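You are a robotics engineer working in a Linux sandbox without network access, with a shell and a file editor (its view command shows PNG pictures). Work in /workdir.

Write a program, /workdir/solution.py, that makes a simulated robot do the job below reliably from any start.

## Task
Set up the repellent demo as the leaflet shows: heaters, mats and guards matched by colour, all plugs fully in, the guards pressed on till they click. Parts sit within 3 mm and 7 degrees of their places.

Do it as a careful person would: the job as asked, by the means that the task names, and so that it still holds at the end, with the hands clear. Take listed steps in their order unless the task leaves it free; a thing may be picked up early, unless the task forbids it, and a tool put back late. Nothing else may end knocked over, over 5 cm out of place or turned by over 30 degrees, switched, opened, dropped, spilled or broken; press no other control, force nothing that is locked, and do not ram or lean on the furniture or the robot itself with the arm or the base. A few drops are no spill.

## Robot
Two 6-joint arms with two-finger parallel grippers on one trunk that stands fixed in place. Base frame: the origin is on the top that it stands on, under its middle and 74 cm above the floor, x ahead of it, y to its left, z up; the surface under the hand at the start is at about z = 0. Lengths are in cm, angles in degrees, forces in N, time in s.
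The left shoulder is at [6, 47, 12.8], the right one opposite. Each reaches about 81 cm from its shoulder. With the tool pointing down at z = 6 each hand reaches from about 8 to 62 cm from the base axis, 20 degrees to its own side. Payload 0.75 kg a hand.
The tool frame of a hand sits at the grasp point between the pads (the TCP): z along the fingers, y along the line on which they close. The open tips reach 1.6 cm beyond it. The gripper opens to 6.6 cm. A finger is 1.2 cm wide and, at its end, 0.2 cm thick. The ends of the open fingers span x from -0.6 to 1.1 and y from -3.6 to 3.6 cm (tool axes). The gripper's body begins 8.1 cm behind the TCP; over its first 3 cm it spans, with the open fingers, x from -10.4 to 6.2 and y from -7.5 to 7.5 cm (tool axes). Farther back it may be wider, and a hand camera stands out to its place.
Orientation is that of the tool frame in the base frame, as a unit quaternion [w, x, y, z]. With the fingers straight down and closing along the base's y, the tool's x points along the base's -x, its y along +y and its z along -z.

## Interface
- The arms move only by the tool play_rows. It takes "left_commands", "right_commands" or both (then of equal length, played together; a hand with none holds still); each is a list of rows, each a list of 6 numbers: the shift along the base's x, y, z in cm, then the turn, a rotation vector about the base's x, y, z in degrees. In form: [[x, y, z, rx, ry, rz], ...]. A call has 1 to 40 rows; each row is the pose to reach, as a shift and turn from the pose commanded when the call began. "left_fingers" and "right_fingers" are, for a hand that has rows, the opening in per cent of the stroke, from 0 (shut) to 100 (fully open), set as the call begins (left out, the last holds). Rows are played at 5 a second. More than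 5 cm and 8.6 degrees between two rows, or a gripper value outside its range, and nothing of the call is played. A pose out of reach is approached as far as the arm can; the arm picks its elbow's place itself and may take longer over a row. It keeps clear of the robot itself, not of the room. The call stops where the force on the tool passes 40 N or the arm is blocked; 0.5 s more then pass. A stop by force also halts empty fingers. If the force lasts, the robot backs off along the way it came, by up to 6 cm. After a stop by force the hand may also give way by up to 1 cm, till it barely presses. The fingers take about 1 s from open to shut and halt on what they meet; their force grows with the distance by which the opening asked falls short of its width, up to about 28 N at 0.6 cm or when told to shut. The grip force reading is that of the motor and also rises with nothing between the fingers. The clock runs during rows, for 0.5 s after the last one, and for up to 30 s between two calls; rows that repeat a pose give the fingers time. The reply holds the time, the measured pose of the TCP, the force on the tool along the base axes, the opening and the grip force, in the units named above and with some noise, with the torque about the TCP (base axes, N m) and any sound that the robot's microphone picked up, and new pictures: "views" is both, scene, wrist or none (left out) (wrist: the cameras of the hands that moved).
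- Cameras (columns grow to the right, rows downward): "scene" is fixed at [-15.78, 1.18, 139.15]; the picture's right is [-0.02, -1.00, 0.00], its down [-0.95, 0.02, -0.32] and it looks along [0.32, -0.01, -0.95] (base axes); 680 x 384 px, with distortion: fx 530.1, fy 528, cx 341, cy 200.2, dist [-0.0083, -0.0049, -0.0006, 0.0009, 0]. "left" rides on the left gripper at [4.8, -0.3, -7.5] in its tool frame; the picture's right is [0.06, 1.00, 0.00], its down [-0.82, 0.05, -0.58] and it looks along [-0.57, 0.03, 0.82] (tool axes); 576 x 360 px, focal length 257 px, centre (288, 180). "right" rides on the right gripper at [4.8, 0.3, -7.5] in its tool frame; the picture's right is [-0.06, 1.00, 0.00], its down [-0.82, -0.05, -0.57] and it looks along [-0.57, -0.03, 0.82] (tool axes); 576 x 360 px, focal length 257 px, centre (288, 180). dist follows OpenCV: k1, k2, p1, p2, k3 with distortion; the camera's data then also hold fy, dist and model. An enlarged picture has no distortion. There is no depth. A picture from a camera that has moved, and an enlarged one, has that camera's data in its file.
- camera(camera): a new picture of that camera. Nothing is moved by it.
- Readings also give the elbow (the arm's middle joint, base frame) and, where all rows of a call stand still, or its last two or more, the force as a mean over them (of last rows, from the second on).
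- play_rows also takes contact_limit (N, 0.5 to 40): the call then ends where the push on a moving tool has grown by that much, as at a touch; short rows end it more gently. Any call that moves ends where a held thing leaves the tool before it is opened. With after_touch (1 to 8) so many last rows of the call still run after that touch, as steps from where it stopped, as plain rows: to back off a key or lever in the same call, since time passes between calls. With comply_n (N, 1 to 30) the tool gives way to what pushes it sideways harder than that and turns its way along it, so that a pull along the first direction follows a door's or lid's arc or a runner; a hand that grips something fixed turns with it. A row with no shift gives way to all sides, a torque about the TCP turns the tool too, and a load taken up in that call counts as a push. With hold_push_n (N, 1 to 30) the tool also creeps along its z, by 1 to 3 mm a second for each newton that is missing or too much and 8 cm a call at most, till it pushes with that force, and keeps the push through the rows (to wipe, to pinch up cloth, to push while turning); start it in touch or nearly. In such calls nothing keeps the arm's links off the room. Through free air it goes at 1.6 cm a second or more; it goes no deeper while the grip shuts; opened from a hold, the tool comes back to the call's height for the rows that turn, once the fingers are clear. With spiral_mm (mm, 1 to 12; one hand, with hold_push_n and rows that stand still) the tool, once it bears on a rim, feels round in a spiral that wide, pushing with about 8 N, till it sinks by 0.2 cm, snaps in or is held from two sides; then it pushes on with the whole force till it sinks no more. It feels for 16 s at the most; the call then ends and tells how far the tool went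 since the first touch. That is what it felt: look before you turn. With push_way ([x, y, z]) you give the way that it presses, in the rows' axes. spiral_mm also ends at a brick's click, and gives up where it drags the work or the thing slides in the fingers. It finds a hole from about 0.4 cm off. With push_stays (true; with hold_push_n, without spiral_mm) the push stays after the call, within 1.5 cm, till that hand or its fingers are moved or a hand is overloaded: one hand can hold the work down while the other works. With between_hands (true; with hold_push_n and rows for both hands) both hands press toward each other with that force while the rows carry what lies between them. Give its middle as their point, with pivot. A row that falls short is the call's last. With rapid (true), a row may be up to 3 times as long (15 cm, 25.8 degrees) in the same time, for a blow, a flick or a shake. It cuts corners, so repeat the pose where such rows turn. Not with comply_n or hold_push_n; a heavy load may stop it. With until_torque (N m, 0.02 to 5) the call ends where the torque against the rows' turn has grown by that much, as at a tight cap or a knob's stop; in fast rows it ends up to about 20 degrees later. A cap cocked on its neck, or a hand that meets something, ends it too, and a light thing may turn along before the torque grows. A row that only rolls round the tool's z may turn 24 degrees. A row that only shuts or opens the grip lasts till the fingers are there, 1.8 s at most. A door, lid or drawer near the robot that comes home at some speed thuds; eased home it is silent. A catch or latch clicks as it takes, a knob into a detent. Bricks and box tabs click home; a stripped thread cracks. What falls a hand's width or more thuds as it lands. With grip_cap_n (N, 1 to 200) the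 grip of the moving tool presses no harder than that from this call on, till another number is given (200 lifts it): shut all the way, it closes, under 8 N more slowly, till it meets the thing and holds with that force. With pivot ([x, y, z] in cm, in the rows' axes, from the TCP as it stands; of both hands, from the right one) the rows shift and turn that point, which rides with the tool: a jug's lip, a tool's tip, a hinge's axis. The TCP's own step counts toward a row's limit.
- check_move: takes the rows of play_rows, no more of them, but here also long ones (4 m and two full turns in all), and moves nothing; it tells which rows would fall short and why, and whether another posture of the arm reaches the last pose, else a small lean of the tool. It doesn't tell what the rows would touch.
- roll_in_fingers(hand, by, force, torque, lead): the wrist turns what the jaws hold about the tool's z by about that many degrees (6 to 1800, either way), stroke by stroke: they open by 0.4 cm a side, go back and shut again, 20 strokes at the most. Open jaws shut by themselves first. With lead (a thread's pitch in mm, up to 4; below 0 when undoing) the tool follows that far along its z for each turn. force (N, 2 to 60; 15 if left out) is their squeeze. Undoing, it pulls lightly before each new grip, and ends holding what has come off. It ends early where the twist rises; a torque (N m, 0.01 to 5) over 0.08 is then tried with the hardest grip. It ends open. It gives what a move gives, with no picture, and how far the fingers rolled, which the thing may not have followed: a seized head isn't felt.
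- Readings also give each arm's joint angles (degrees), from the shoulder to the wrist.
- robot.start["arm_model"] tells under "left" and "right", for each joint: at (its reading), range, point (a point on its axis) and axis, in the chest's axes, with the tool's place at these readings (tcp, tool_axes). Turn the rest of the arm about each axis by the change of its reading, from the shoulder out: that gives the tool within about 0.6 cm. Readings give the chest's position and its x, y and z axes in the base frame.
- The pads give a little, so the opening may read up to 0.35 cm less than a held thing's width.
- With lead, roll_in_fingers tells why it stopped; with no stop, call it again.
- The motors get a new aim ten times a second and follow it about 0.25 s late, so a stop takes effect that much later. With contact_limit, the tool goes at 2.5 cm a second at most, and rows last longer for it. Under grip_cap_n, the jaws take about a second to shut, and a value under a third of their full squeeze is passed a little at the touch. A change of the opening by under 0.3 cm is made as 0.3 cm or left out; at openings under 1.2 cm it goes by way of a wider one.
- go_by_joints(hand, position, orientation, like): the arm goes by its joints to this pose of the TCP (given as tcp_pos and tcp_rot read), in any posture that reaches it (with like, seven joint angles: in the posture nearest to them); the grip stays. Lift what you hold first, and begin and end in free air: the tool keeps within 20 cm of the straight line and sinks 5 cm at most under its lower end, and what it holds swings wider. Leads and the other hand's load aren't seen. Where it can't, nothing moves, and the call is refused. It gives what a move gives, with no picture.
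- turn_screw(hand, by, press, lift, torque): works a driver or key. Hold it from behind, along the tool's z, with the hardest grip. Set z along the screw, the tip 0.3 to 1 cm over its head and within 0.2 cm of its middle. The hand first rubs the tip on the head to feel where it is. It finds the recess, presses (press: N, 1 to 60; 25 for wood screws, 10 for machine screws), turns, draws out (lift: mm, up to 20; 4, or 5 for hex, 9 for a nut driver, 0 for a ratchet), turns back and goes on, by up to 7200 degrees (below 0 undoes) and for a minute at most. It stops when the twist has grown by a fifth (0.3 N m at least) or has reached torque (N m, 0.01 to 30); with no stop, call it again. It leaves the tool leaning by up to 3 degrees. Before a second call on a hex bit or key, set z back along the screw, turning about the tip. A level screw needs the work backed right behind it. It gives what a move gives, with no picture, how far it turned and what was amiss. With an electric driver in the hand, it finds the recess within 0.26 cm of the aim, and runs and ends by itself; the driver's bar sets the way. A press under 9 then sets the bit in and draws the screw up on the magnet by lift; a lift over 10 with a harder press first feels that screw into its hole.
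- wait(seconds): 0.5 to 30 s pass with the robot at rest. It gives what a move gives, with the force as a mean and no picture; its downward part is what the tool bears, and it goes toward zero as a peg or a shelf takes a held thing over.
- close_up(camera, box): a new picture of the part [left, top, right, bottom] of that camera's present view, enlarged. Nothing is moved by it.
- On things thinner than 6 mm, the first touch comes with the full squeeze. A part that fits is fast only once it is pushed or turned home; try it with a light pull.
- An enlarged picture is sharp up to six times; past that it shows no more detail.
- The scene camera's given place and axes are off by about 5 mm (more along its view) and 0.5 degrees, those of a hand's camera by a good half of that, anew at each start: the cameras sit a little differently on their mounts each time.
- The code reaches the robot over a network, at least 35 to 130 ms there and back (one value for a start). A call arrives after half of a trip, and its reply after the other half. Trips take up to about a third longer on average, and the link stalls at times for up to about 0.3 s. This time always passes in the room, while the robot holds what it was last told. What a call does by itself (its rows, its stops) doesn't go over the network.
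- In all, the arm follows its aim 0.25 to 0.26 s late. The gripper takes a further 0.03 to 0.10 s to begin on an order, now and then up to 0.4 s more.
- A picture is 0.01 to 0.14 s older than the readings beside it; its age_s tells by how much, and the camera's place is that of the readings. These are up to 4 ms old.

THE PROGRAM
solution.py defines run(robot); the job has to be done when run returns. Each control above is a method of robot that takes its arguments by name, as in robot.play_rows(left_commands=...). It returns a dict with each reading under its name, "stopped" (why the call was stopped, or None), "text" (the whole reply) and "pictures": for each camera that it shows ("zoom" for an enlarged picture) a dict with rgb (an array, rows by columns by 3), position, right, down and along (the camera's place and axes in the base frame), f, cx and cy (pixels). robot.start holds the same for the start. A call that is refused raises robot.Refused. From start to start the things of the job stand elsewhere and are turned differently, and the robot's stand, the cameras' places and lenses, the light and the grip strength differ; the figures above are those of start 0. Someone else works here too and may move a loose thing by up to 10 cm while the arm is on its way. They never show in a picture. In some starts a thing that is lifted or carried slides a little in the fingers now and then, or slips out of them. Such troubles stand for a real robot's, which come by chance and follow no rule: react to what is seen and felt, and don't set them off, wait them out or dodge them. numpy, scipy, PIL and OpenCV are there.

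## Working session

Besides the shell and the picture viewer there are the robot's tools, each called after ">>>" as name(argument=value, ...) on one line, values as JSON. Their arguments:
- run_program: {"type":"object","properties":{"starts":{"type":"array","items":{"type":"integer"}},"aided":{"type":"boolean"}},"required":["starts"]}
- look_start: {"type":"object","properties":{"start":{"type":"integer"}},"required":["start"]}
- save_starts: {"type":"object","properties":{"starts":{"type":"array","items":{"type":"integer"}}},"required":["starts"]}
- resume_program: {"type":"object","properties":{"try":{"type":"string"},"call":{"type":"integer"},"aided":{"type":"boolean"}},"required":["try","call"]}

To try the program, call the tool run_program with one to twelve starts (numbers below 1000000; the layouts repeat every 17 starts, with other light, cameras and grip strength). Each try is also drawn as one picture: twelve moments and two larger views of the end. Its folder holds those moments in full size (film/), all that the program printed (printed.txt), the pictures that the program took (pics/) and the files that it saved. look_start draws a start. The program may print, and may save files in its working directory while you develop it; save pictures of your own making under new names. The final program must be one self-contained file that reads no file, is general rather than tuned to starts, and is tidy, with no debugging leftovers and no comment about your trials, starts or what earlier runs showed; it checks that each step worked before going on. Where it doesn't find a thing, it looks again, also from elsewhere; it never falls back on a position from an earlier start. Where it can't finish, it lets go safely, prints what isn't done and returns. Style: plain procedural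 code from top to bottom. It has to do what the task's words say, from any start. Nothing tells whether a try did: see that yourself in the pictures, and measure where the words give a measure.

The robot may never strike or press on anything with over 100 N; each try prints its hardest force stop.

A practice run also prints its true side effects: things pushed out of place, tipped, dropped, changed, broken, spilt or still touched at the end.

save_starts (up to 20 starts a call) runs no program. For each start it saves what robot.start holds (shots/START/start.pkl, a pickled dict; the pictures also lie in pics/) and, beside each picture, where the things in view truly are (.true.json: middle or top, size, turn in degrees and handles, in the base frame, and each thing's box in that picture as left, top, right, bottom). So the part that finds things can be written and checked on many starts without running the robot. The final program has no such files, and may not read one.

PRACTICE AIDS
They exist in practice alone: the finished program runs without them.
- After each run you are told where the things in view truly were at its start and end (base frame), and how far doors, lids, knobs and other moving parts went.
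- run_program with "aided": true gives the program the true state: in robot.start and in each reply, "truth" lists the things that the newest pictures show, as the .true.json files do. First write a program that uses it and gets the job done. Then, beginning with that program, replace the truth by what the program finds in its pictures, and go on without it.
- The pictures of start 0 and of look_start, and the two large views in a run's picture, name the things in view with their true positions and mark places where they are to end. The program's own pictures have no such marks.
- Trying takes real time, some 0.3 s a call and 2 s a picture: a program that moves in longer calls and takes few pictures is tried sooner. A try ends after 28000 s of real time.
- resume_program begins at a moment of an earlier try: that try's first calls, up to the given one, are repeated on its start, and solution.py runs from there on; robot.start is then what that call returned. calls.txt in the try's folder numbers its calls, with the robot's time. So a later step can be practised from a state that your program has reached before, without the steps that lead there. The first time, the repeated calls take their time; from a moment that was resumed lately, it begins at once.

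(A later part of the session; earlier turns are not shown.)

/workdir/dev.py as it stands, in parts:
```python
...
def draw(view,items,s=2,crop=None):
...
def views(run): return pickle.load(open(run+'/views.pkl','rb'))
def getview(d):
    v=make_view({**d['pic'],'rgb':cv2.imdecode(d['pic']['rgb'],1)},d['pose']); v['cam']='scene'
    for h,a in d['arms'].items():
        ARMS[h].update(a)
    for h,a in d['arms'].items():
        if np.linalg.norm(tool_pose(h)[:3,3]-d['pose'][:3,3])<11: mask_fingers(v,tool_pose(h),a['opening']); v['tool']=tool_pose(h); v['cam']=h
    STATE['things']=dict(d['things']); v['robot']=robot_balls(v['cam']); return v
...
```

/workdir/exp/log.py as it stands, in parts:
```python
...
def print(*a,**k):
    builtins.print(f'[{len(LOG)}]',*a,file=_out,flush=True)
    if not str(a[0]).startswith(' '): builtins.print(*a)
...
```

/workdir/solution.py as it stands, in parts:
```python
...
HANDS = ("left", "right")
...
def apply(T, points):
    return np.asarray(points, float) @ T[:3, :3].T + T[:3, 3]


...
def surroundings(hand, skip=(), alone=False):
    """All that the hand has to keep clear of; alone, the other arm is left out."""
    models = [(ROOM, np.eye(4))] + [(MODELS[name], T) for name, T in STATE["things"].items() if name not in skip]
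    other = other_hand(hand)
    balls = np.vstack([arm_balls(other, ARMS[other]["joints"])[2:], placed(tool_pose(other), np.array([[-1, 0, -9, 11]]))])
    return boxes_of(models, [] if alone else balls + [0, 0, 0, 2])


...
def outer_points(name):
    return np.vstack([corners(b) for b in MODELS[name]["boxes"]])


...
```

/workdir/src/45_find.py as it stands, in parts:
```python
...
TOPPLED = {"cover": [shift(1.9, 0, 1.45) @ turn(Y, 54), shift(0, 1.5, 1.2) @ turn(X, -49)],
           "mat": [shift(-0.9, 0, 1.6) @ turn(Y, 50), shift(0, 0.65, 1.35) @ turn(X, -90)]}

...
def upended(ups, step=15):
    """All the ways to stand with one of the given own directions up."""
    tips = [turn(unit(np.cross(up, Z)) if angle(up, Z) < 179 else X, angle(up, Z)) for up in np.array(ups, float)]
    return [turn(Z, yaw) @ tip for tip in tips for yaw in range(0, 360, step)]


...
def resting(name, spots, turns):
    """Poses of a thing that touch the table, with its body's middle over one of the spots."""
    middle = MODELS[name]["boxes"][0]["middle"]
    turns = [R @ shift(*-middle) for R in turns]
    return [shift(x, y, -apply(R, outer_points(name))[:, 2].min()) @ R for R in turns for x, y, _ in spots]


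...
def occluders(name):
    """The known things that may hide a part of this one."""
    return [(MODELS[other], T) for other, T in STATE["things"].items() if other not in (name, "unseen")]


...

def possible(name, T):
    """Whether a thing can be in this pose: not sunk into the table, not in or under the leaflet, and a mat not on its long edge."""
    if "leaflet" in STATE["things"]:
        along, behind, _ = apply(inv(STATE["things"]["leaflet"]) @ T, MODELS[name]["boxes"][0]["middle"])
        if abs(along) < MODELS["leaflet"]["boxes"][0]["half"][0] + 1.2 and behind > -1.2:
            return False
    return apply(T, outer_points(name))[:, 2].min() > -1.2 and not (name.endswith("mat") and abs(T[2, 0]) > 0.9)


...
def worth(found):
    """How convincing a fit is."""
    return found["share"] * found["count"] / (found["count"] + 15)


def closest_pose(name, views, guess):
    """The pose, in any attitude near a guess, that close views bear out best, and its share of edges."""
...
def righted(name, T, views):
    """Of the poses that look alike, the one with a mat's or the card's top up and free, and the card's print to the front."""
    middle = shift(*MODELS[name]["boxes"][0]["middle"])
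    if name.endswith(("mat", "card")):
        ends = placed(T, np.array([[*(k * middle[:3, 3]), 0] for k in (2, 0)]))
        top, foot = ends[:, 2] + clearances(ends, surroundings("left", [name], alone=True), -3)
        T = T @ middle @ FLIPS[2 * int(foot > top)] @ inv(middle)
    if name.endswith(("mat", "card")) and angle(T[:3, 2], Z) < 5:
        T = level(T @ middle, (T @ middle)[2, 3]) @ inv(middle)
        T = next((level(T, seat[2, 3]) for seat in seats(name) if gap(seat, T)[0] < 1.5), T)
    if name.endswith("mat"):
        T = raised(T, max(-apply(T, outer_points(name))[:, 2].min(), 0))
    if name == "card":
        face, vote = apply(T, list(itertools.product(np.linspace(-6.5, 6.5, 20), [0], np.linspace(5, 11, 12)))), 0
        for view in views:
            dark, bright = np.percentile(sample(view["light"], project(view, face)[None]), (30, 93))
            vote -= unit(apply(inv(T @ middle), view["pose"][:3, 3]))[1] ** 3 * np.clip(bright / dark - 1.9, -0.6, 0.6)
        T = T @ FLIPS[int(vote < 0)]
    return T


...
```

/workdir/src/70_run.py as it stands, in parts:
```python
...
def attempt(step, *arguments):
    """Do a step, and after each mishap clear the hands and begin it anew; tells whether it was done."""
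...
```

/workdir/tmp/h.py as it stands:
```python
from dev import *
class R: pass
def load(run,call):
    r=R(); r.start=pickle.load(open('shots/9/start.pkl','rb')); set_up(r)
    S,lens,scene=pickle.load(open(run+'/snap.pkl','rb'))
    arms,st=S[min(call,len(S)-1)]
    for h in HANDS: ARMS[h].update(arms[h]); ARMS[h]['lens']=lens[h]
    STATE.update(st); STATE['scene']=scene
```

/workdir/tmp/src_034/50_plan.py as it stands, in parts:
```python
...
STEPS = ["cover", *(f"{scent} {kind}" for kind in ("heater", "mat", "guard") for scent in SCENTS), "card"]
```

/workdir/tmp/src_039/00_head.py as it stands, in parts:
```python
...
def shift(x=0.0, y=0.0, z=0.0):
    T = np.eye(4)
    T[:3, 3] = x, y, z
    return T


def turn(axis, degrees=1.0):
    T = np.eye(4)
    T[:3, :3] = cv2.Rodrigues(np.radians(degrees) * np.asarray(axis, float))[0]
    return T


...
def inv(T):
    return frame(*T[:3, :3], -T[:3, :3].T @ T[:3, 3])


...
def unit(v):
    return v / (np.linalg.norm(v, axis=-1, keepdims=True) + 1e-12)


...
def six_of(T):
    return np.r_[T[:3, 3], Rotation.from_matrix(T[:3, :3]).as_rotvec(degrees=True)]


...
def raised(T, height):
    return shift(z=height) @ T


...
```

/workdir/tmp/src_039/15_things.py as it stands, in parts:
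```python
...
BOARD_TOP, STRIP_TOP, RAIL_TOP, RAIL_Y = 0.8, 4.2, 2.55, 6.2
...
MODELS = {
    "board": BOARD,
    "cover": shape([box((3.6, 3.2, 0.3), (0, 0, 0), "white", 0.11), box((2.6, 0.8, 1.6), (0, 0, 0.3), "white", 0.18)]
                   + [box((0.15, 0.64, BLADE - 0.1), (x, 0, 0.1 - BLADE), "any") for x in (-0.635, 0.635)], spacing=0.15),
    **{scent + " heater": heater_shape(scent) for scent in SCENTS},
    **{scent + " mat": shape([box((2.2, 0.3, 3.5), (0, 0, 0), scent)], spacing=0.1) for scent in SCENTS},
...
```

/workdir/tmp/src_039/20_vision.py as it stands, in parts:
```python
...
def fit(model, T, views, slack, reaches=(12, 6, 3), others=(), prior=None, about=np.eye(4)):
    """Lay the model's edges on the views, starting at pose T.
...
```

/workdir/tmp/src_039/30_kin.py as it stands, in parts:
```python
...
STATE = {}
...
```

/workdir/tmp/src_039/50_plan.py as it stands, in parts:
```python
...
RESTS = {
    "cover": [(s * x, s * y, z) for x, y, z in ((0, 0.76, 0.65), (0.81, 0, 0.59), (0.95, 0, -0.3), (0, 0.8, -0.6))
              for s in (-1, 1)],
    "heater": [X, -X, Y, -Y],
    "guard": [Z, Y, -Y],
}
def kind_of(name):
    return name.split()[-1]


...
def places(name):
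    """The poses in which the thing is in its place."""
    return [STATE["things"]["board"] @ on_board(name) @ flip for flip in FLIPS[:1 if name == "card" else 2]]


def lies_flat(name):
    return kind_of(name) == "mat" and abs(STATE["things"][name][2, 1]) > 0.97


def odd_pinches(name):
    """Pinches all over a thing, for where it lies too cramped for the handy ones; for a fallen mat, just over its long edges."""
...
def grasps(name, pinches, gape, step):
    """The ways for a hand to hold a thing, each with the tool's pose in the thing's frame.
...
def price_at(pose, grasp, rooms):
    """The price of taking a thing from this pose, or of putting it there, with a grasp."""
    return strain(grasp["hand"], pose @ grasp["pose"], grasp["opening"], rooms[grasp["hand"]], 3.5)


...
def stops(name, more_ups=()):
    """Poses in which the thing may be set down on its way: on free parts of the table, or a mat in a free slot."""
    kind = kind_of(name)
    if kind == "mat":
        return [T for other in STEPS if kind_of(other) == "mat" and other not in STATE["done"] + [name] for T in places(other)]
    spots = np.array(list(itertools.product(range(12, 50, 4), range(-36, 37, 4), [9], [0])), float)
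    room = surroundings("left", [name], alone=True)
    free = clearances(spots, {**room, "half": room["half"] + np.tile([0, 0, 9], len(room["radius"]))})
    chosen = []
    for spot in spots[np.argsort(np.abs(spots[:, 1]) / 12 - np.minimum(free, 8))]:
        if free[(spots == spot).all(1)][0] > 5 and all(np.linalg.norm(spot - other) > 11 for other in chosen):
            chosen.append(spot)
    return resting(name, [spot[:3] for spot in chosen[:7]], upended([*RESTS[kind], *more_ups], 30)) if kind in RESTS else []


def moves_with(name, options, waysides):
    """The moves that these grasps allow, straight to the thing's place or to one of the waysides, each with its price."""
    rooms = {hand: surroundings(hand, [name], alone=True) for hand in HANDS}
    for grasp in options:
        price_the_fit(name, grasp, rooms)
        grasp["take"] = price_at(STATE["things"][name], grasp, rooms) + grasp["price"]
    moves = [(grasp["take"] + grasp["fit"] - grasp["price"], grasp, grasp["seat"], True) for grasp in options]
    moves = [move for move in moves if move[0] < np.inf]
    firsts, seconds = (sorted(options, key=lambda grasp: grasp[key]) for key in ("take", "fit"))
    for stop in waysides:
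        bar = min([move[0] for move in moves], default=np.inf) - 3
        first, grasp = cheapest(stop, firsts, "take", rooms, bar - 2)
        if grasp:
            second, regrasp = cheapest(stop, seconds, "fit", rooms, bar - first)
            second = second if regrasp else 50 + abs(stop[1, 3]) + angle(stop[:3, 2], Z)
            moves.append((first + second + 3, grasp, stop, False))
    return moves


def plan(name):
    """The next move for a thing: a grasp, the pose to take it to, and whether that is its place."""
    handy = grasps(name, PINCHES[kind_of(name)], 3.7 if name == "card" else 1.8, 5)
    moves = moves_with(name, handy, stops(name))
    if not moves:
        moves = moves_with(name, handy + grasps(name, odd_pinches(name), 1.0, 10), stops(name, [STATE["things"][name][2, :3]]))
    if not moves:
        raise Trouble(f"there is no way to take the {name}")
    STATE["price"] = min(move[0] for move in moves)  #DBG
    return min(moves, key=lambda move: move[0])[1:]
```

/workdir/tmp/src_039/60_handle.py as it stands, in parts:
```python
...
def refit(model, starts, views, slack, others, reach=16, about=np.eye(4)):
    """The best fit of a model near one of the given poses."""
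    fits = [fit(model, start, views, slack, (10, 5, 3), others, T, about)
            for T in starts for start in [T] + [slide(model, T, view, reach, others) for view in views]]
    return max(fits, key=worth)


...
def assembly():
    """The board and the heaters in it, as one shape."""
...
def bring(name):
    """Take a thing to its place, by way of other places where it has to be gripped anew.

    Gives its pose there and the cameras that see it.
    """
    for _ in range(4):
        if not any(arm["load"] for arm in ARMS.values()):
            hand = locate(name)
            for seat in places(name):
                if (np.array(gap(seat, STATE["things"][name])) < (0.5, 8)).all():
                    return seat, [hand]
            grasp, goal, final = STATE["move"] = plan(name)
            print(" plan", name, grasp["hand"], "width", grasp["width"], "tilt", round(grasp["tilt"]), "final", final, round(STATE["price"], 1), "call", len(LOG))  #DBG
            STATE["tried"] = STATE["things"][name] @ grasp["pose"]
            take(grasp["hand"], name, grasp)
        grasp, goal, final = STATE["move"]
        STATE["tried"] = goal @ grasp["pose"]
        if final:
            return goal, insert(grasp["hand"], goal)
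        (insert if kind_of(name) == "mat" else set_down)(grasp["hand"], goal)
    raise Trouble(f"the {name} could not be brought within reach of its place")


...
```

```bash
cd /workdir; for s in 85 86; do echo == $s; grep -E "DROP|FAILED|Trouble|inspect .*(mat|iris guard)|plan .*(mat|iris guard)" runs/041_start$s/trace.txt | cut -c1-130 | head -70; done
```

```text
== 85
[93] Trouble: the cover is not where it was.
[266]  DROP cover
[266] Trouble: test drop of cover.
[666]   inspect lemon mat [124, 125] 0.9 [ 34.24 -37.65   4.49] tilt 179
[666]  plan lemon mat right width 0.3 tilt 35 final True 4.9 call 666
[687]  DROP lemon mat
[687] Trouble: test drop of lemon mat.
[697]   inspect lemon mat [128, 129] 0.78 [31.56 11.44  6.28] tilt 1
[706]   inspect iris mat [131, 132] 0.9 [ 32.69 -26.82   0.9 ] tilt 1
[706]  plan iris mat right width 0.3 tilt 15 final True 3.8 call 706
[733]  DROP iris mat
[733] Trouble: test drop of iris mat.
[743]   inspect iris mat [135, 136] 0.29 [31.02  5.05  7.74] tilt 86
[788]   inspect iris mat [153, 154] 0.82 [25.48 -5.77  0.74] tilt 89
[788] Trouble: there is no way to take the iris mat.
[796]   inspect iris mat [155, 156] 0.81 [25.15 -2.31  0.69] tilt 90
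[796] Trouble: there is no way to take the iris mat.
[804]   inspect iris mat [157, 158] 0.82 [25.11 -2.35  0.75] tilt 90
[804] Trouble: there is no way to take the iris mat.
[812]   inspect iris mat [159, 160] 0.83 [25.13 -2.35  0.75] tilt 90
[812] Trouble: there is no way to take the iris mat.
[820]   inspect iris mat [161, 162] 0.81 [25.15 -2.31  0.69] tilt 90
[820] Trouble: there is no way to take the iris mat.
[828]   inspect iris mat [163, 164] 0.8 [25.5  -5.8   0.73] tilt 91
[828] Trouble: there is no way to take the iris mat.
[828] FAILED iris mat
[836]   inspect rose mat [165, 166] 0.88 [ 33.49 -32.25   4.39] tilt 178
[836]  plan rose mat right width 0.3 tilt 0 final True 3.1 call 836
[861]  DROP rose mat
[861] Trouble: test drop of rose mat.
[870]   inspect rose mat [169, 170] 0.75 [ 31.31 -11.68   6.07] tilt 1
[1210]  DROP card
[1210] Trouble: test drop of card.
== 86
[108]  DROP cover
[108] Trouble: test drop of cover.
[471]   inspect lemon mat [84, 85] 0.84 [ 31.33 -26.12   4.7 ] tilt 180
[471]  plan lemon mat right width 0.3 tilt 55 final False 7.4 call 471
[493]  DROP lemon mat
[493] Trouble: test drop of lemon mat.
[502]   inspect lemon mat [88, 89] 0.87 [31.94 13.56  7.38] tilt 13
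[502]  plan lemon mat left width 0.3 tilt 0 final True 1.3 call 502
[575]   inspect iris mat [99, 100] 0.89 [ 38.03 -17.5    4.59] tilt 179
[575]  plan iris mat right width 0.3 tilt 0 final False 8.2 call 575
[601]  DROP iris mat
[601] Trouble: test drop of iris mat.
[610]   inspect iris mat [103, 104] 0.77 [32.43 -1.43  7.93] tilt 1
[610]  plan iris mat left width 0.3 tilt 10 final True 1.7 call 610
[685]   inspect rose mat [114, 115] 0.92 [ 34.57 -21.85   4.47] tilt 178
[685]  plan rose mat right width 0.3 tilt 0 final True 3.3 call 685
[711]  DROP rose mat
[711] Trouble: test drop of rose mat.
[720]   inspect rose mat [118, 119] 0.54 [32.08 -2.08  6.34] tilt 21
[723]   inspect rose mat [118, 119, 120] 0.52 [31.9  -2.31  6.71] tilt 21
[726]   inspect rose mat [118, 119, 120, 121] 0.55 [31.93 -2.47  6.72] tilt 21
[809]   inspect rose mat [154, 155] 0.56 [32.1  -0.47  8.21] tilt 62
[812]   inspect rose mat [154, 155, 156] 0.56 [32.11 -0.53  8.16] tilt 62
[812] Trouble: the rose mat was not found.
[860]   inspect rose mat [173, 174] 0.51 [17.49 -6.53  1.13] tilt 95
[863]   inspect rose mat [173, 174, 175] 0.52 [17.63 -6.6   1.48] tilt 93
[866]   inspect rose mat [173, 174, 175, 176] 0.51 [17.65 -6.6   1.49] tilt 93
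[912]   inspect rose mat [193, 194] 0.54 [32.12 -2.26  6.38] tilt 23
[915]   inspect rose mat [193, 194, 195] 0.51 [32.17 -2.41  6.5 ] tilt 24
[915] Trouble: the rose mat was not found.
[1001]   inspect rose mat [228, 229] 0 [ 30.98 -22.7   -0.39] tilt 2
[1007]   inspect rose mat [230, 231] 0 [ 30.98 -22.7   -0.39] tilt 2
[1013]   inspect rose mat [232, 233] 0.55 [32.11 -2.05  6.29] tilt 23
[1016]   inspect rose mat [232, 233, 234] 0.48 [32.58 -0.36  8.23] tilt 63
[1016] Trouble: the rose mat was not found.
[1102]   inspect rose mat [267, 268] 0.56 [17.83 -6.67  1.02] tilt 89
[1105]   inspect rose mat [267, 268, 269] 0.56 [17.87 -6.68  1.01] tilt 89
[1108]   inspect rose mat [267, 268, 269, 270] 0.51 [18.1  -6.86  0.58] tilt 89
[1114]   inspect rose mat [271, 272] 0.6 [19.03 -5.56  0.6 ] tilt 92
[1117]   inspect rose mat [271, 272, 273] 0.51 [17.5  -3.34  0.42] tilt 91
[1120]   inspect rose mat [271, 272, 273, 274] 0.57 [15.48 -5.27  0.51] tilt 91
[1126]   inspect rose mat [275, 276] 0.54 [32.42 -2.16  6.36] tilt 21
[1129]   inspect rose mat [275, 276, 277] 0.53 [32.1  -2.28  6.46] tilt 23
[1129] Trouble: the rose mat was not found.
[1212]   inspect rose mat [310, 311] 0.46 [32.24 -2.08  6.24] tilt 19
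[1215]   inspect rose mat [310, 311, 312] 0.5 [32.01 -2.3   6.49] tilt 21
[1215] Trouble: the rose mat was not found.
[1301]   inspect rose mat [345, 346] 0.5 [32.11 -0.52  8.21] tilt 62
[1304]   inspect rose mat [345, 346, 347] 0.5 [32.1  -0.57  8.15] tilt 62
[1304] Trouble: the rose mat was not found.
[1304] FAILED rose mat
[1518]   inspect iris guard [369, 370] 0.93 [  9.97 -28.09   0.55] tilt 90
[1518]  plan iris guard right width 3.6 tilt 90 final False 14.3 call 1518
[1566]   inspect iris guard [373, 374] 0.91 [ 11.2  -21.17   0.61] tilt 89
[1566]  plan iris guard right width 3.6 tilt 90 final False 12.7 call 1566
[1603]   inspect iris guard [377, 378] 0.9 [ 11.18 -21.3    0.61] tilt 90
[1603]  plan iris guard right width 3.6 tilt 90 final False 12.7 call 1603
[1645]   inspect iris guard [381, 382] 0.89 [ 11.2  -21.15   0.61] tilt 90
[1645]  plan iris guard right width 3.6 tilt 90 final False 12.8 call 1645
[1674] Trouble: the iris guard could not be brought within reach of its place.
[1683]   inspect iris guard [385, 386] 0.89 [ 11.11 -21.45   0.52] tilt 90
[1683]  plan iris guard right width 3.6 tilt 90 final False 15.6 call 1683
[1719]   inspect iris guard [389, 390] 0.9 [10.91 -8.78  0.7 ] tilt 89
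[1719]  plan iris guard left width 3.6 tilt 45 final True 9.2 call 1719
[1822]  DROP card
[1822] Trouble: test drop of card.
[1877] Trouble: there is no way to take the card.
[1884] Trouble: there is no way to take the card.
[1891] Trouble: there is no way to take the card.
[1898] Trouble: there is no way to take the card.
```

```bash
cd /workdir && cat > tmp/t54.py <<'EOF'
exec(open('tmp/h.py').read())
run='runs/041_start86'; V=views(run); name='rose mat'; ids=[118,119,120,121]
load(run,V[ids[0]]['call']); vs=[getview(V[i]) for i in ids]; th=STATE['things']; seat=places(name)[0]
model,others=MODELS[name],occluders(name); mid=shift(0,0,1.75); ims=[]
T,share=closest_pose(name,vs,th[name]); print(share,(inv(seat)@T@mid)[:3,3],(inv(seat)@T)[:3,:3].T.ravel())
for v in vs: ims.append(cv2.resize(draw(v,[(model,T,others)],s=2,crop=1.8),(320,320),interpolation=cv2.INTER_AREA))
oth=[(MODELS[n],T) for n,T in th.items() if n not in('board',) and (kind_of(n)!='heater')]
for v in vs:
    f=refit(assembly(),[th['board']],[v],(0.3,0.3,0.3,0.4,0.4,0.4),oth,30,inv(th['board'])@seat); v['pose']=th['board']@inv(f['pose'])@v['pose']
rng=np.random.default_rng(1)
P=[raised(seat,rng.uniform(0.5,1.5))@mid@turn(rng.uniform(-1,1,3)*[10,70,10])@inv(mid)@shift(*rng.uniform(-.5,.5,2),0) for k in range(500)]
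F=sorted([fit(model,T,vs[:3],(1,1,1,12,12,12),(14,7,3),others) for T in P],key=lambda f:-worth(f))
for f in F[:30:6]: print('    ',round(f['share'],2),round(f['count']),(inv(seat)@f['pose']@mid)[:3,3],(inv(seat)@f['pose'])[:3,:3].T.ravel())
for v in vs: ims.append(cv2.resize(draw(v,[(model,F[0]['pose'],others)],s=2,crop=1.8),(320,320),interpolation=cv2.INTER_AREA))
for r,i in (('85',153),('85',155),('86',-6),('87',-6)):
    W=views('runs/041_start'+r); im=cv2.imdecode(W[i]['pic']['rgb'],1)[...,::-1]; ims.append(cv2.resize(im[:,60:516],(320,320),interpolation=cv2.INTER_AREA))
cv2.imwrite('tmp/a.png',np.vstack([np.hstack(ims[i:i+4]) for i in range(0,len(ims),4)]))
EOF
./py tmp/t54.py; grep -A6 "DROP card" runs/041_start8[67]/trace.txt runs/041_start90/trace.txt runs/041_start85/trace.txt | cut -c1-140
```

```text
0.564937948413372 [-0.03 -0.15  1.58] [ 0.93 -0.06  0.36  0.05  1.    0.05 -0.36 -0.03  0.93]
     0.76 292 [ 0.34 -0.02  2.78] [ 0.4   0.03 -0.92 -0.    1.    0.03  0.92 -0.01  0.4 ]
     0.75 291 [ 0.34 -0.02  2.78] [ 0.4   0.03 -0.92 -0.    1.    0.03  0.92 -0.01  0.4 ]
     0.75 288 [ 0.34 -0.03  2.78] [ 0.4   0.03 -0.92 -0.    1.    0.03  0.92 -0.01  0.4 ]
     0.75 289 [ 0.34 -0.02  2.78] [ 0.4   0.03 -0.92 -0.    1.    0.03  0.92 -0.01  0.4 ]
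     0.75 291 [ 0.34 -0.03  2.78] [ 0.4   0.03 -0.92 -0.    1.    0.03  0.92 -0.01  0.4 ]
runs/041_start86/trace.txt:[1822]  DROP card
runs/041_start86/trace.txt-[1822] Trouble: test drop of card.
runs/041_start86/trace.txt-[1832]   inspect card [402, 403] 0.2 [37.98  9.91  2.81] tilt 1
runs/041_start86/trace.txt-[1877]   inspect card [420, 421] 0.76 [35.64 11.1   1.04] tilt 94
runs/041_start86/trace.txt-[1877] Trouble: there is no way to take the card.
runs/041_start86/trace.txt-[1884]   inspect card [422, 423] 0.78 [34.93 11.05  1.11] tilt 94
runs/041_start86/trace.txt-[1884] Trouble: there is no way to take the card.
--
runs/041_start87/trace.txt:[1065]  DROP card
runs/041_start87/trace.txt-[1065] Trouble: test drop of card.
runs/041_start87/trace.txt-[1074]   inspect card [165, 166] 0.17 [ 40.83 -15.81   2.2 ] tilt 13
runs/041_start87/trace.txt-[1119]   inspect card [183, 184] 0.52 [ 34.36 -16.25   0.47] tilt 91
runs/041_start87/trace.txt-[1122]   inspect card [183, 184, 185] 0.54 [ 34.38 -16.51   0.75] tilt 91
runs/041_start87/trace.txt-[1128]   inspect card [186, 187] 0.16 [ 39.76 -16.39   1.62] tilt 2
runs/041_start87/trace.txt-[1134]   inspect card [188, 189] 0.1 [ 38.49 -10.26   8.66] tilt 87
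--
runs/041_start90/trace.txt:[1239]  DROP card
runs/041_start90/trace.txt-[1239] Trouble: test drop of card.
runs/041_start90/trace.txt-[1248]   inspect card [206, 207] 0.61 [38.11 -1.54  1.38] tilt 6
runs/041_start90/trace.txt-[1252]   inspect card [206, 207, 208] 0.65 [38.11 -1.59  1.46] tilt 6
runs/041_start90/trace.txt-[1252]  plan card left width 0.3 tilt 15 final True 1.7 call 1252
runs/041_start90/trace.txt-[1257]    confirm 209 0.31 [-0.3  -0.01  0.   -0.01  0.17  0.24]
runs/041_start90/trace.txt-[1257] Trouble: the card is not where it was.
--
runs/041_start85/trace.txt:[1210]  DROP card
runs/041_start85/trace.txt-[1210] Trouble: test drop of card.
runs/041_start85/trace.txt-[1219]   inspect card [202, 203] 0.74 [37.46 -0.22  0.63] tilt 2
runs/041_start85/trace.txt-[1221]     host 204 0.84 576 [ 0.05 -0.08 -0.09 -0.16  0.2  -0.  ]
runs/041_start85/trace.txt-[1221]   seated card 0.77 [-0.01  0.02 -0.13 -0.22 -1.98  0.28] False
runs/041_start85/trace.txt-[1225]   review 205 cover 0.74 0.99
runs/041_start85/trace.txt-[1225]   review 205 lemon heater 0.9 0.34
```

View /workdir/tmp/a.png

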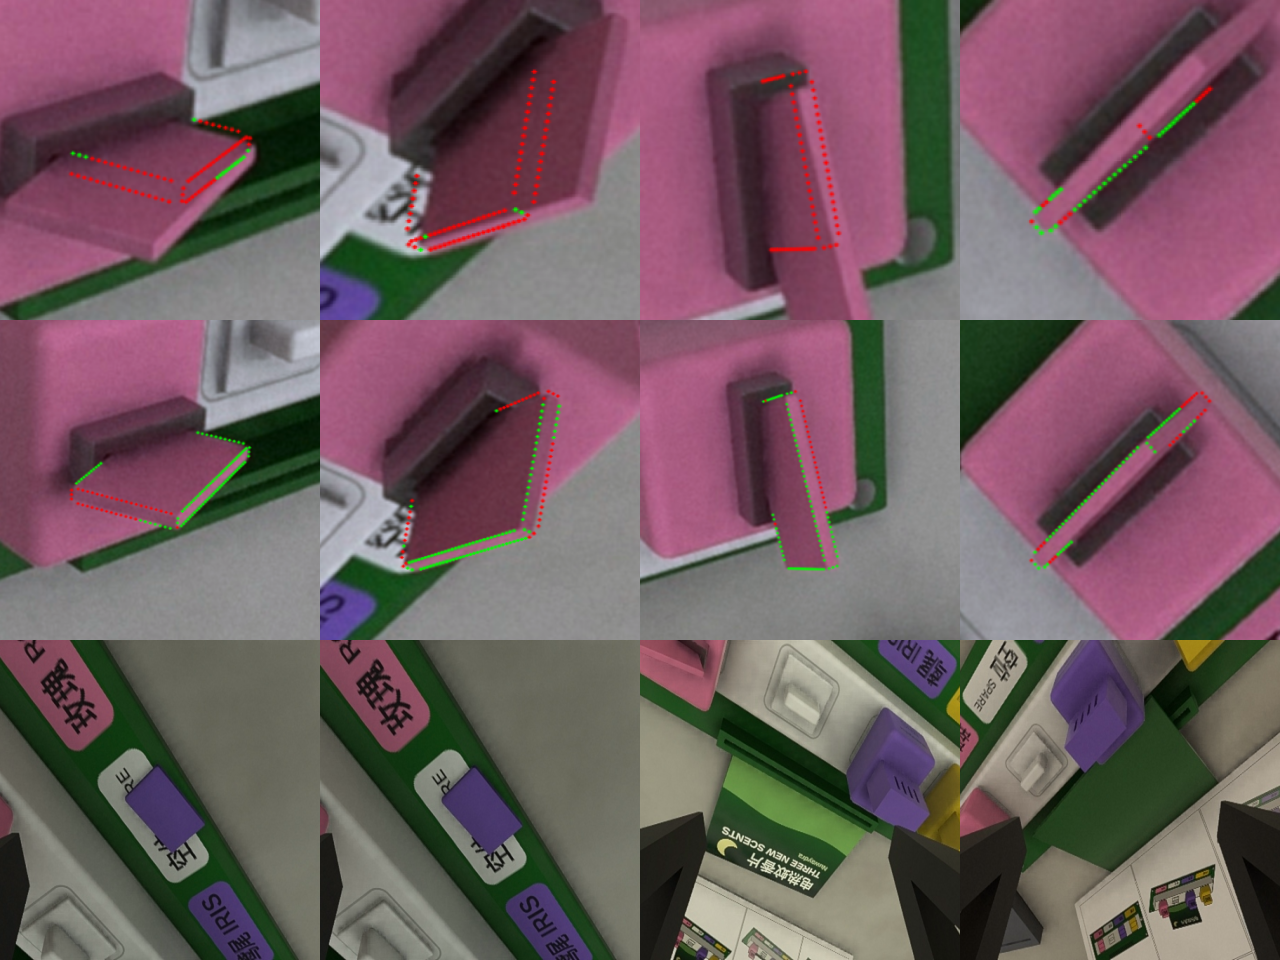

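```bash
cd /workdir && python3 - <<'EOF'
def sub(f,a,b):
    s=open(f).read(); assert s.count(a)==1,(f,a,s.count(a)); open(f,'w').write(s.replace(a,b))
f='src/45_find.py'
sub(f,'''           "mat": [shift(-0.9, 0, 1.6) @ turn(Y, 50), shift(0, 0.65, 1.35) @ turn(X, -90)]}''',
'''           "mat": [shift(0, 0.65, 1.35) @ turn(X, -90),
                   *(shift(0.4, 0, 2.75) @ turn(Y, lean) @ shift(z=-1.75) for lean in (35, 50, 65))]}''')
sub(f,'abs(T[2, 0]) > 0.9)','abs(T[2, 0]) > 0.96)')
f='src/50_plan.py'
sub(f,'''    """Poses in which the thing may be set down on its way: on free parts of the table, or a mat in a free slot."""
    kind = kind_of(name)
    if kind == "mat":
''','''    """Poses in which the thing may be set down on its way: on free parts of the table, or a mat in a free slot."""
    kind = kind_of(name)
    if kind == "mat" and not (more_ups and lies_flat(name)):
''')
sub(f,'''    return resting(name, [spot[:3] for spot in chosen[:7]], upended([*RESTS[kind], *more_ups], 30)) if kind in RESTS else []''',
'''    return [] if kind == "card" else resting(name, [spot[:3] for spot in chosen[:7]], upended([*RESTS.get(kind, []), *more_ups], 30))''')
sub(f,'''    if not moves:
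        moves = moves_with(name, handy + grasps(name, odd_pinches(name), 1.0, 10), stops(name, [STATE["things"][name][2, :3]]))
''','''    for more_ups in ([], [STATE["things"][name][2, :3]])[not lies_flat(name):]:
        moves = moves or moves_with(name, handy + grasps(name, odd_pinches(name), 1.0, 10), stops(name, more_ups))
''')
f='src/60_handle.py'
sub(f,'''(insert if kind_of(name) == "mat" else set_down)(grasp["hand"], goal)''','''(insert if goal[2, 3] > STRIP_TOP else set_down)(grasp["hand"], goal)''')
EOF
cat > tmp/t55.py <<'EOF'
exec(open('tmp/h.py').read())
run='runs/041_start86'; V=views(run); name='rose mat'; ids=[118,119,120,121]
load(run,V[ids[0]]['call']); vs=[getview(V[i]) for i in ids]; th=STATE['things']; seat=places(name)[0]; mid=shift(0,0,1.75)
for n in (2,3):
    T,share=closest_pose(name,vs[:n],th[name]); print(share,(inv(seat)@T@mid)[:3,3],(inv(seat)@T)[:3,:3].T.ravel())
STATE['things'][name]=righted(name,T,vs)
g,goal,final=plan(name); print('    plan',g['hand'],g['width'],round(g['tilt']),final,round(STATE['price'],1), (STATE['things'][name]@g['pose'])[:3,2])
load('runs/041_start85',789); name='iris mat'; print(six_of(STATE['things'][name])); t0=time.time()
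g,goal,final=plan(name); print('    plan',g['hand'],g['width'],round(g['tilt']),final,round(STATE['price'],1), (STATE['things'][name]@g['pose'])[:3,2],six_of(goal),time.time()-t0)
for n in ('cover','iris heater','iris guard'): print(n,max(T[2,3] for T in stops(n,[-Z,unit(np.array([0,1,-1.]))])))
EOF
./py tmp/t55.py
```

```text
0.7958462258583335 [ 0.36 -0.16  2.57] [ 0.41  0.01 -0.91 -0.    1.    0.01  0.91  0.    0.41]
0.7990399197366789 [ 0.4  -0.15  2.6 ] [ 0.41  0.01 -0.91 -0.01  1.    0.01  0.91  0.    0.41]
    plan right 0.3 10 True 2.3 [-0.    0.83 -0.56]
[  25.48   -5.77    0.74    7.11 -123.84 -125.08]
    plan left 2.2 90 False 27.9 [ 0.01  0.01 -1.  ] [ 17.52  11.14   0.16  53.01 -89.69 -91.08] 1.4644579887390137
cover 1.9000008000317592
iris heater 4.2426406871162685
iris guard 2.9000018000742083
```

```bash
cd /workdir && python3 - <<'EOF'
def sub(f,a,b):
    s=open(f).read(); assert s.count(a)==1,(f,a,s.count(a)); open(f,'w').write(s.replace(a,b))
f='src/50_plan.py'
sub(f,'''    if kind == "mat" and not (more_ups and lies_flat(name)):
        return [T for other in STEPS if kind_of(other) == "mat" and other not in STATE["done"] + [name] for T in places(other)]
''','''    slots = [T for other in STEPS if kind == kind_of(other) == "mat" and other not in STATE["done"] + [name] for T in places(other)]
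    ups = RESTS.get(kind, []) + [up for up in more_ups if kind in RESTS or lies_flat(name)]
''')
sub(f,'''    return [] if kind == "card" else resting(name, [spot[:3] for spot in chosen[:7]], upended([*RESTS.get(kind, []), *more_ups], 30))''',
'''    return slots + resting(name, [spot[:3] for spot in chosen[:7]], upended(ups, 30))''')
sub(f,'''    for more_ups in ([], [STATE["things"][name][2, :3]])[not lies_flat(name):]:
        moves = moves or moves_with(name, handy + grasps(name, odd_pinches(name), 1.0, 10), stops(name, more_ups))
''','''    if not moves:
        moves = moves_with(name, handy + grasps(name, odd_pinches(name), 1.0, 10), stops(name, [STATE["things"][name][2, :3]]))
''')
f='src/60_handle.py'
sub(f,'''(insert if goal[2, 3] > STRIP_TOP else set_down)(grasp["hand"], goal)''','''(insert if kind_of(name) == "mat" and goal[2, 3] > STRIP_TOP else set_down)(grasp["hand"], goal)''')
EOF
./py tmp/t55.py; ./py tmp/t53.py 0 | grep -E "plan|no way"
cat > exp/r6.py <<'EOF'

def resumed(robot):
    STATE.setdefault("heard","")
    name=[n for n in STEPS if n not in STATE["done"] and n.endswith("mat")][0]
    print(name, attempt(place, name))
    attempt(clear_hands)
EOF
./py mkresume.py runs/041_start85 788 exp/r6.py
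```

```text
0.7958462258583335 [ 0.36 -0.16  2.57] [ 0.41  0.01 -0.91 -0.    1.    0.01  0.91  0.    0.41]
0.7990399197366789 [ 0.4  -0.15  2.6 ] [ 0.41  0.01 -0.91 -0.01  1.    0.01  0.91  0.    0.41]
    plan right 0.3 10 True 2.3 [-0.    0.83 -0.56]
[  25.48   -5.77    0.74    7.11 -123.84 -125.08]
    plan left 2.2 90 False 27.9 [ 0.01  0.01 -1.  ] [ 17.52  11.14   0.16  53.01 -89.69 -91.08] 1.1280441284179688
cover 1.9000008000317592
iris heater 4.2426406871162685
iris guard 2.9000018000742083
    plan right 0.8 5 True 2.1 [ 0.    0.77 -0.64]
    plan left 2.2 30 True 11.7 [ 0.87  0.02 -0.5 ]
    plan left 0.3 15 True 2.1 [ 0.01 -0.62 -0.79]
    plan left 2.2 60 False 15.5 [-0.51  0.03 -0.86]
2018 solution.py
['cover', 'lemon heater', 'iris heater', 'rose heater', 'lemon mat']
```

>>> resume_program(try="041_start85", call=788)

```text
start 85: the program ran to its end; ended at 1889 s after 283 calls; force stops 0; side effects: none; picture: runs/042_start85/film.png
truly, at the start (base frame, cm): lemon repellent mat middle [35.2, -37.6, 3.3], turned -80.0 degrees; iris repellent mat middle [33.3, -26.8, 3.3], turned -80.0 degrees; rose repellent mat middle [34.2, -32.2, 3.3], turned -80.0 degrees; scent card middle [40.5, -31.1, 6.7], turned -80.0 degrees; lemon heater middle [19.9, 18.0, 2.2], turned -177.0 degrees; lemon guard middle [24.7, -22.5, 0.9], turned -27.0 degrees; iris heater middle [48.1, 21.8, 2.2], turned -177.0 degrees; iris guard middle [6.6, -28.7, 0.9], turned 64.0 degrees; rose heater middle [21.5, 35.7, 2.2], turned 20.0 degrees; rose guard middle [7.5, -18.0, 0.9], turned -10.0 degrees; socket cover middle [46.9, -3.3, 1.8], turned -2.0 degrees; mat holder middle [37.0, -31.7, 1.3], turned -80.0 degrees; plug holder middle [32.0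, 30.0, 1.2], turned -90.0 degrees; leaflet middle [64.9, -3.6, 13.3], turned -92.0 degrees
truly, at the end (base frame, cm): lemon repellent mat middle [32.0, 11.7, 8.2], turned -90.0 degrees; iris repellent mat middle [32.0, 3.9, 8.2], turned -90.0 degrees; rose repellent mat middle [34.2, -32.2, 3.3], turned -80.0 degrees; scent card middle [40.5, -31.1, 6.7], turned -80.0 degrees; lemon heater middle [32.0, 11.7, 5.5], turned 90.0 degrees; lemon guard middle [24.7, -22.5, 0.9], turned -27.0 degrees; iris heater middle [32.0, 3.9, 5.5], turned 90.0 degrees; iris guard middle [6.6, -28.7, 0.9], turned 64.0 degrees; rose heater middle [32.0, -11.7, 5.5], turned -90.0 degrees; rose guard middle [7.5, -18.0, 0.9], turned -10.0 degrees; socket cover middle [32.0, -3.9, 4.4], turned -90.0 degrees; mat holder middle [37.0, -31.7, 1.3], turned -80.0 degrees; plug holder middle [32.0, 30.0, 1.2], turned -90.0 degrees
iris mat True
```

```bash
cd /workdir; cat > tmp/t56.py <<'EOF'
exec(open('tmp/h.py').read())
for c in (1519,1567,1604,1646):
  for up in (0,1):
    load('runs/041_start86',c); name='iris guard'; T=STATE['things'][name]; low=apply(T,outer_points(name))[:,2].min()
    if up: STATE['things'][name]=raised(T,max(-low,0))
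    STATE['failed']=[]
    g,goal,final=plan(name); print(c,round(low,2),up,'plan',g['hand'],g['width'],round(g['tilt']),final,round(STATE['price'],1),six_of(goal))
EOF
./py tmp/t56.py; for f in runs/03[05]_*/trace.txt; do n=$(grep " plan " $f | awk '{print $3,$4}' | sort | uniq -c | awk '$1>2' | tr '\n' ';'); [ -n "$n" ] && echo $f $n; done
```

```text
1519 -0.36 0 plan right 3.6 90 False 14.3 [ 11.27 -21.26   0.9  -87.75  23.51 -23.51]
1519 -0.36 1 plan right 3.6 55 False 8.3 [12. 12.  0.  0.  0. 30.]
1567 -0.29 0 plan right 3.6 90 False 12.7 [ 11.28 -21.26   0.9   29.58 110.4  110.4 ]
1567 -0.29 1 plan left 3.6 40 True 6.0 [32.16 14.03  7.6   0.    0.   90.29]
1604 -0.29 0 plan right 3.6 90 False 12.7 [ 11.28 -21.26   0.9   29.58 110.4  110.4 ]
1604 -0.29 1 plan left 3.6 40 True 6.0 [32.16 14.03  7.6   0.    0.   90.29]
1646 -0.3 0 plan right 3.6 90 False 12.8 [ 11.27 -21.26   0.9  -87.75  23.51 -23.51]
1646 -0.3 1 plan left 3.6 40 True 6.1 [ 32.16  14.03   7.6    0.     0.   -89.71]
runs/030_start71/trace.txt 3 lemon heater;
runs/035_start72/trace.txt 3 lemon heater;
runs/035_start74/trace.txt 6 rose heater;
runs/035_start79/trace.txt 4 iris heater;
```

```bash
cd /workdir && python3 - <<'EOF'
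def sub(f,a,b):
    s=open(f).read(); assert s.count(a)==1,(f,a,s.count(a)); open(f,'w').write(s.replace(a,b))
f='src/45_find.py'
sub(f,'''        T = raised(T, max(-apply(T, outer_points(name))[:, 2].min(), 0))
''','''        T = unsunk(name, T)
''')
sub(f,'''def possible(name, T):''','''def unsunk(name, T):
    """The pose raised out of the table, where it has the thing a little too low."""
    return raised(T, max(-apply(T, outer_points(name))[:, 2].min(), 0))


def possible(name, T):''')
f='src/50_plan.py'
sub(f,'''        grasp["take"] = price_at(STATE["things"][name], grasp, rooms) + grasp["price"]''','''        grasp["take"] = price_at(start, grasp, rooms) + grasp["price"]''')
sub(f,'''    rooms = {hand: surroundings(hand, [name], alone=True) for hand in HANDS}
    for grasp in options:''','''    rooms = {hand: surroundings(hand, [name], alone=True) for hand in HANDS}
    start = unsunk(name, STATE["things"][name])
    for grasp in options:''')
EOF
./py tmp/t56.py | head -4; rm -rf tmp/src_043; cp -r src tmp/src_043; ./build final; cp solution.py tmp/final_043.py; grep -c DBG solution.py; awk 'length>135' solution.py | wc -l; python3 -m pyflakes solution.py 2>&1 | head
```

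```text
1519 -0.36 0 plan right 3.6 55 False 8.3 [12. 12.  0.  0.  0. 30.]
1519 -0.36 1 plan right 3.6 55 False 8.3 [12. 12.  0.  0.  0. 30.]
1567 -0.29 0 plan left 3.6 40 True 6.0 [32.16 14.03  7.6   0.    0.   90.29]
1567 -0.29 1 plan left 3.6 40 True 6.0 [32.16 14.03  7.6   0.    0.   90.29]
1961 solution.py
0
0
python3.13: No module named pyflakes
```

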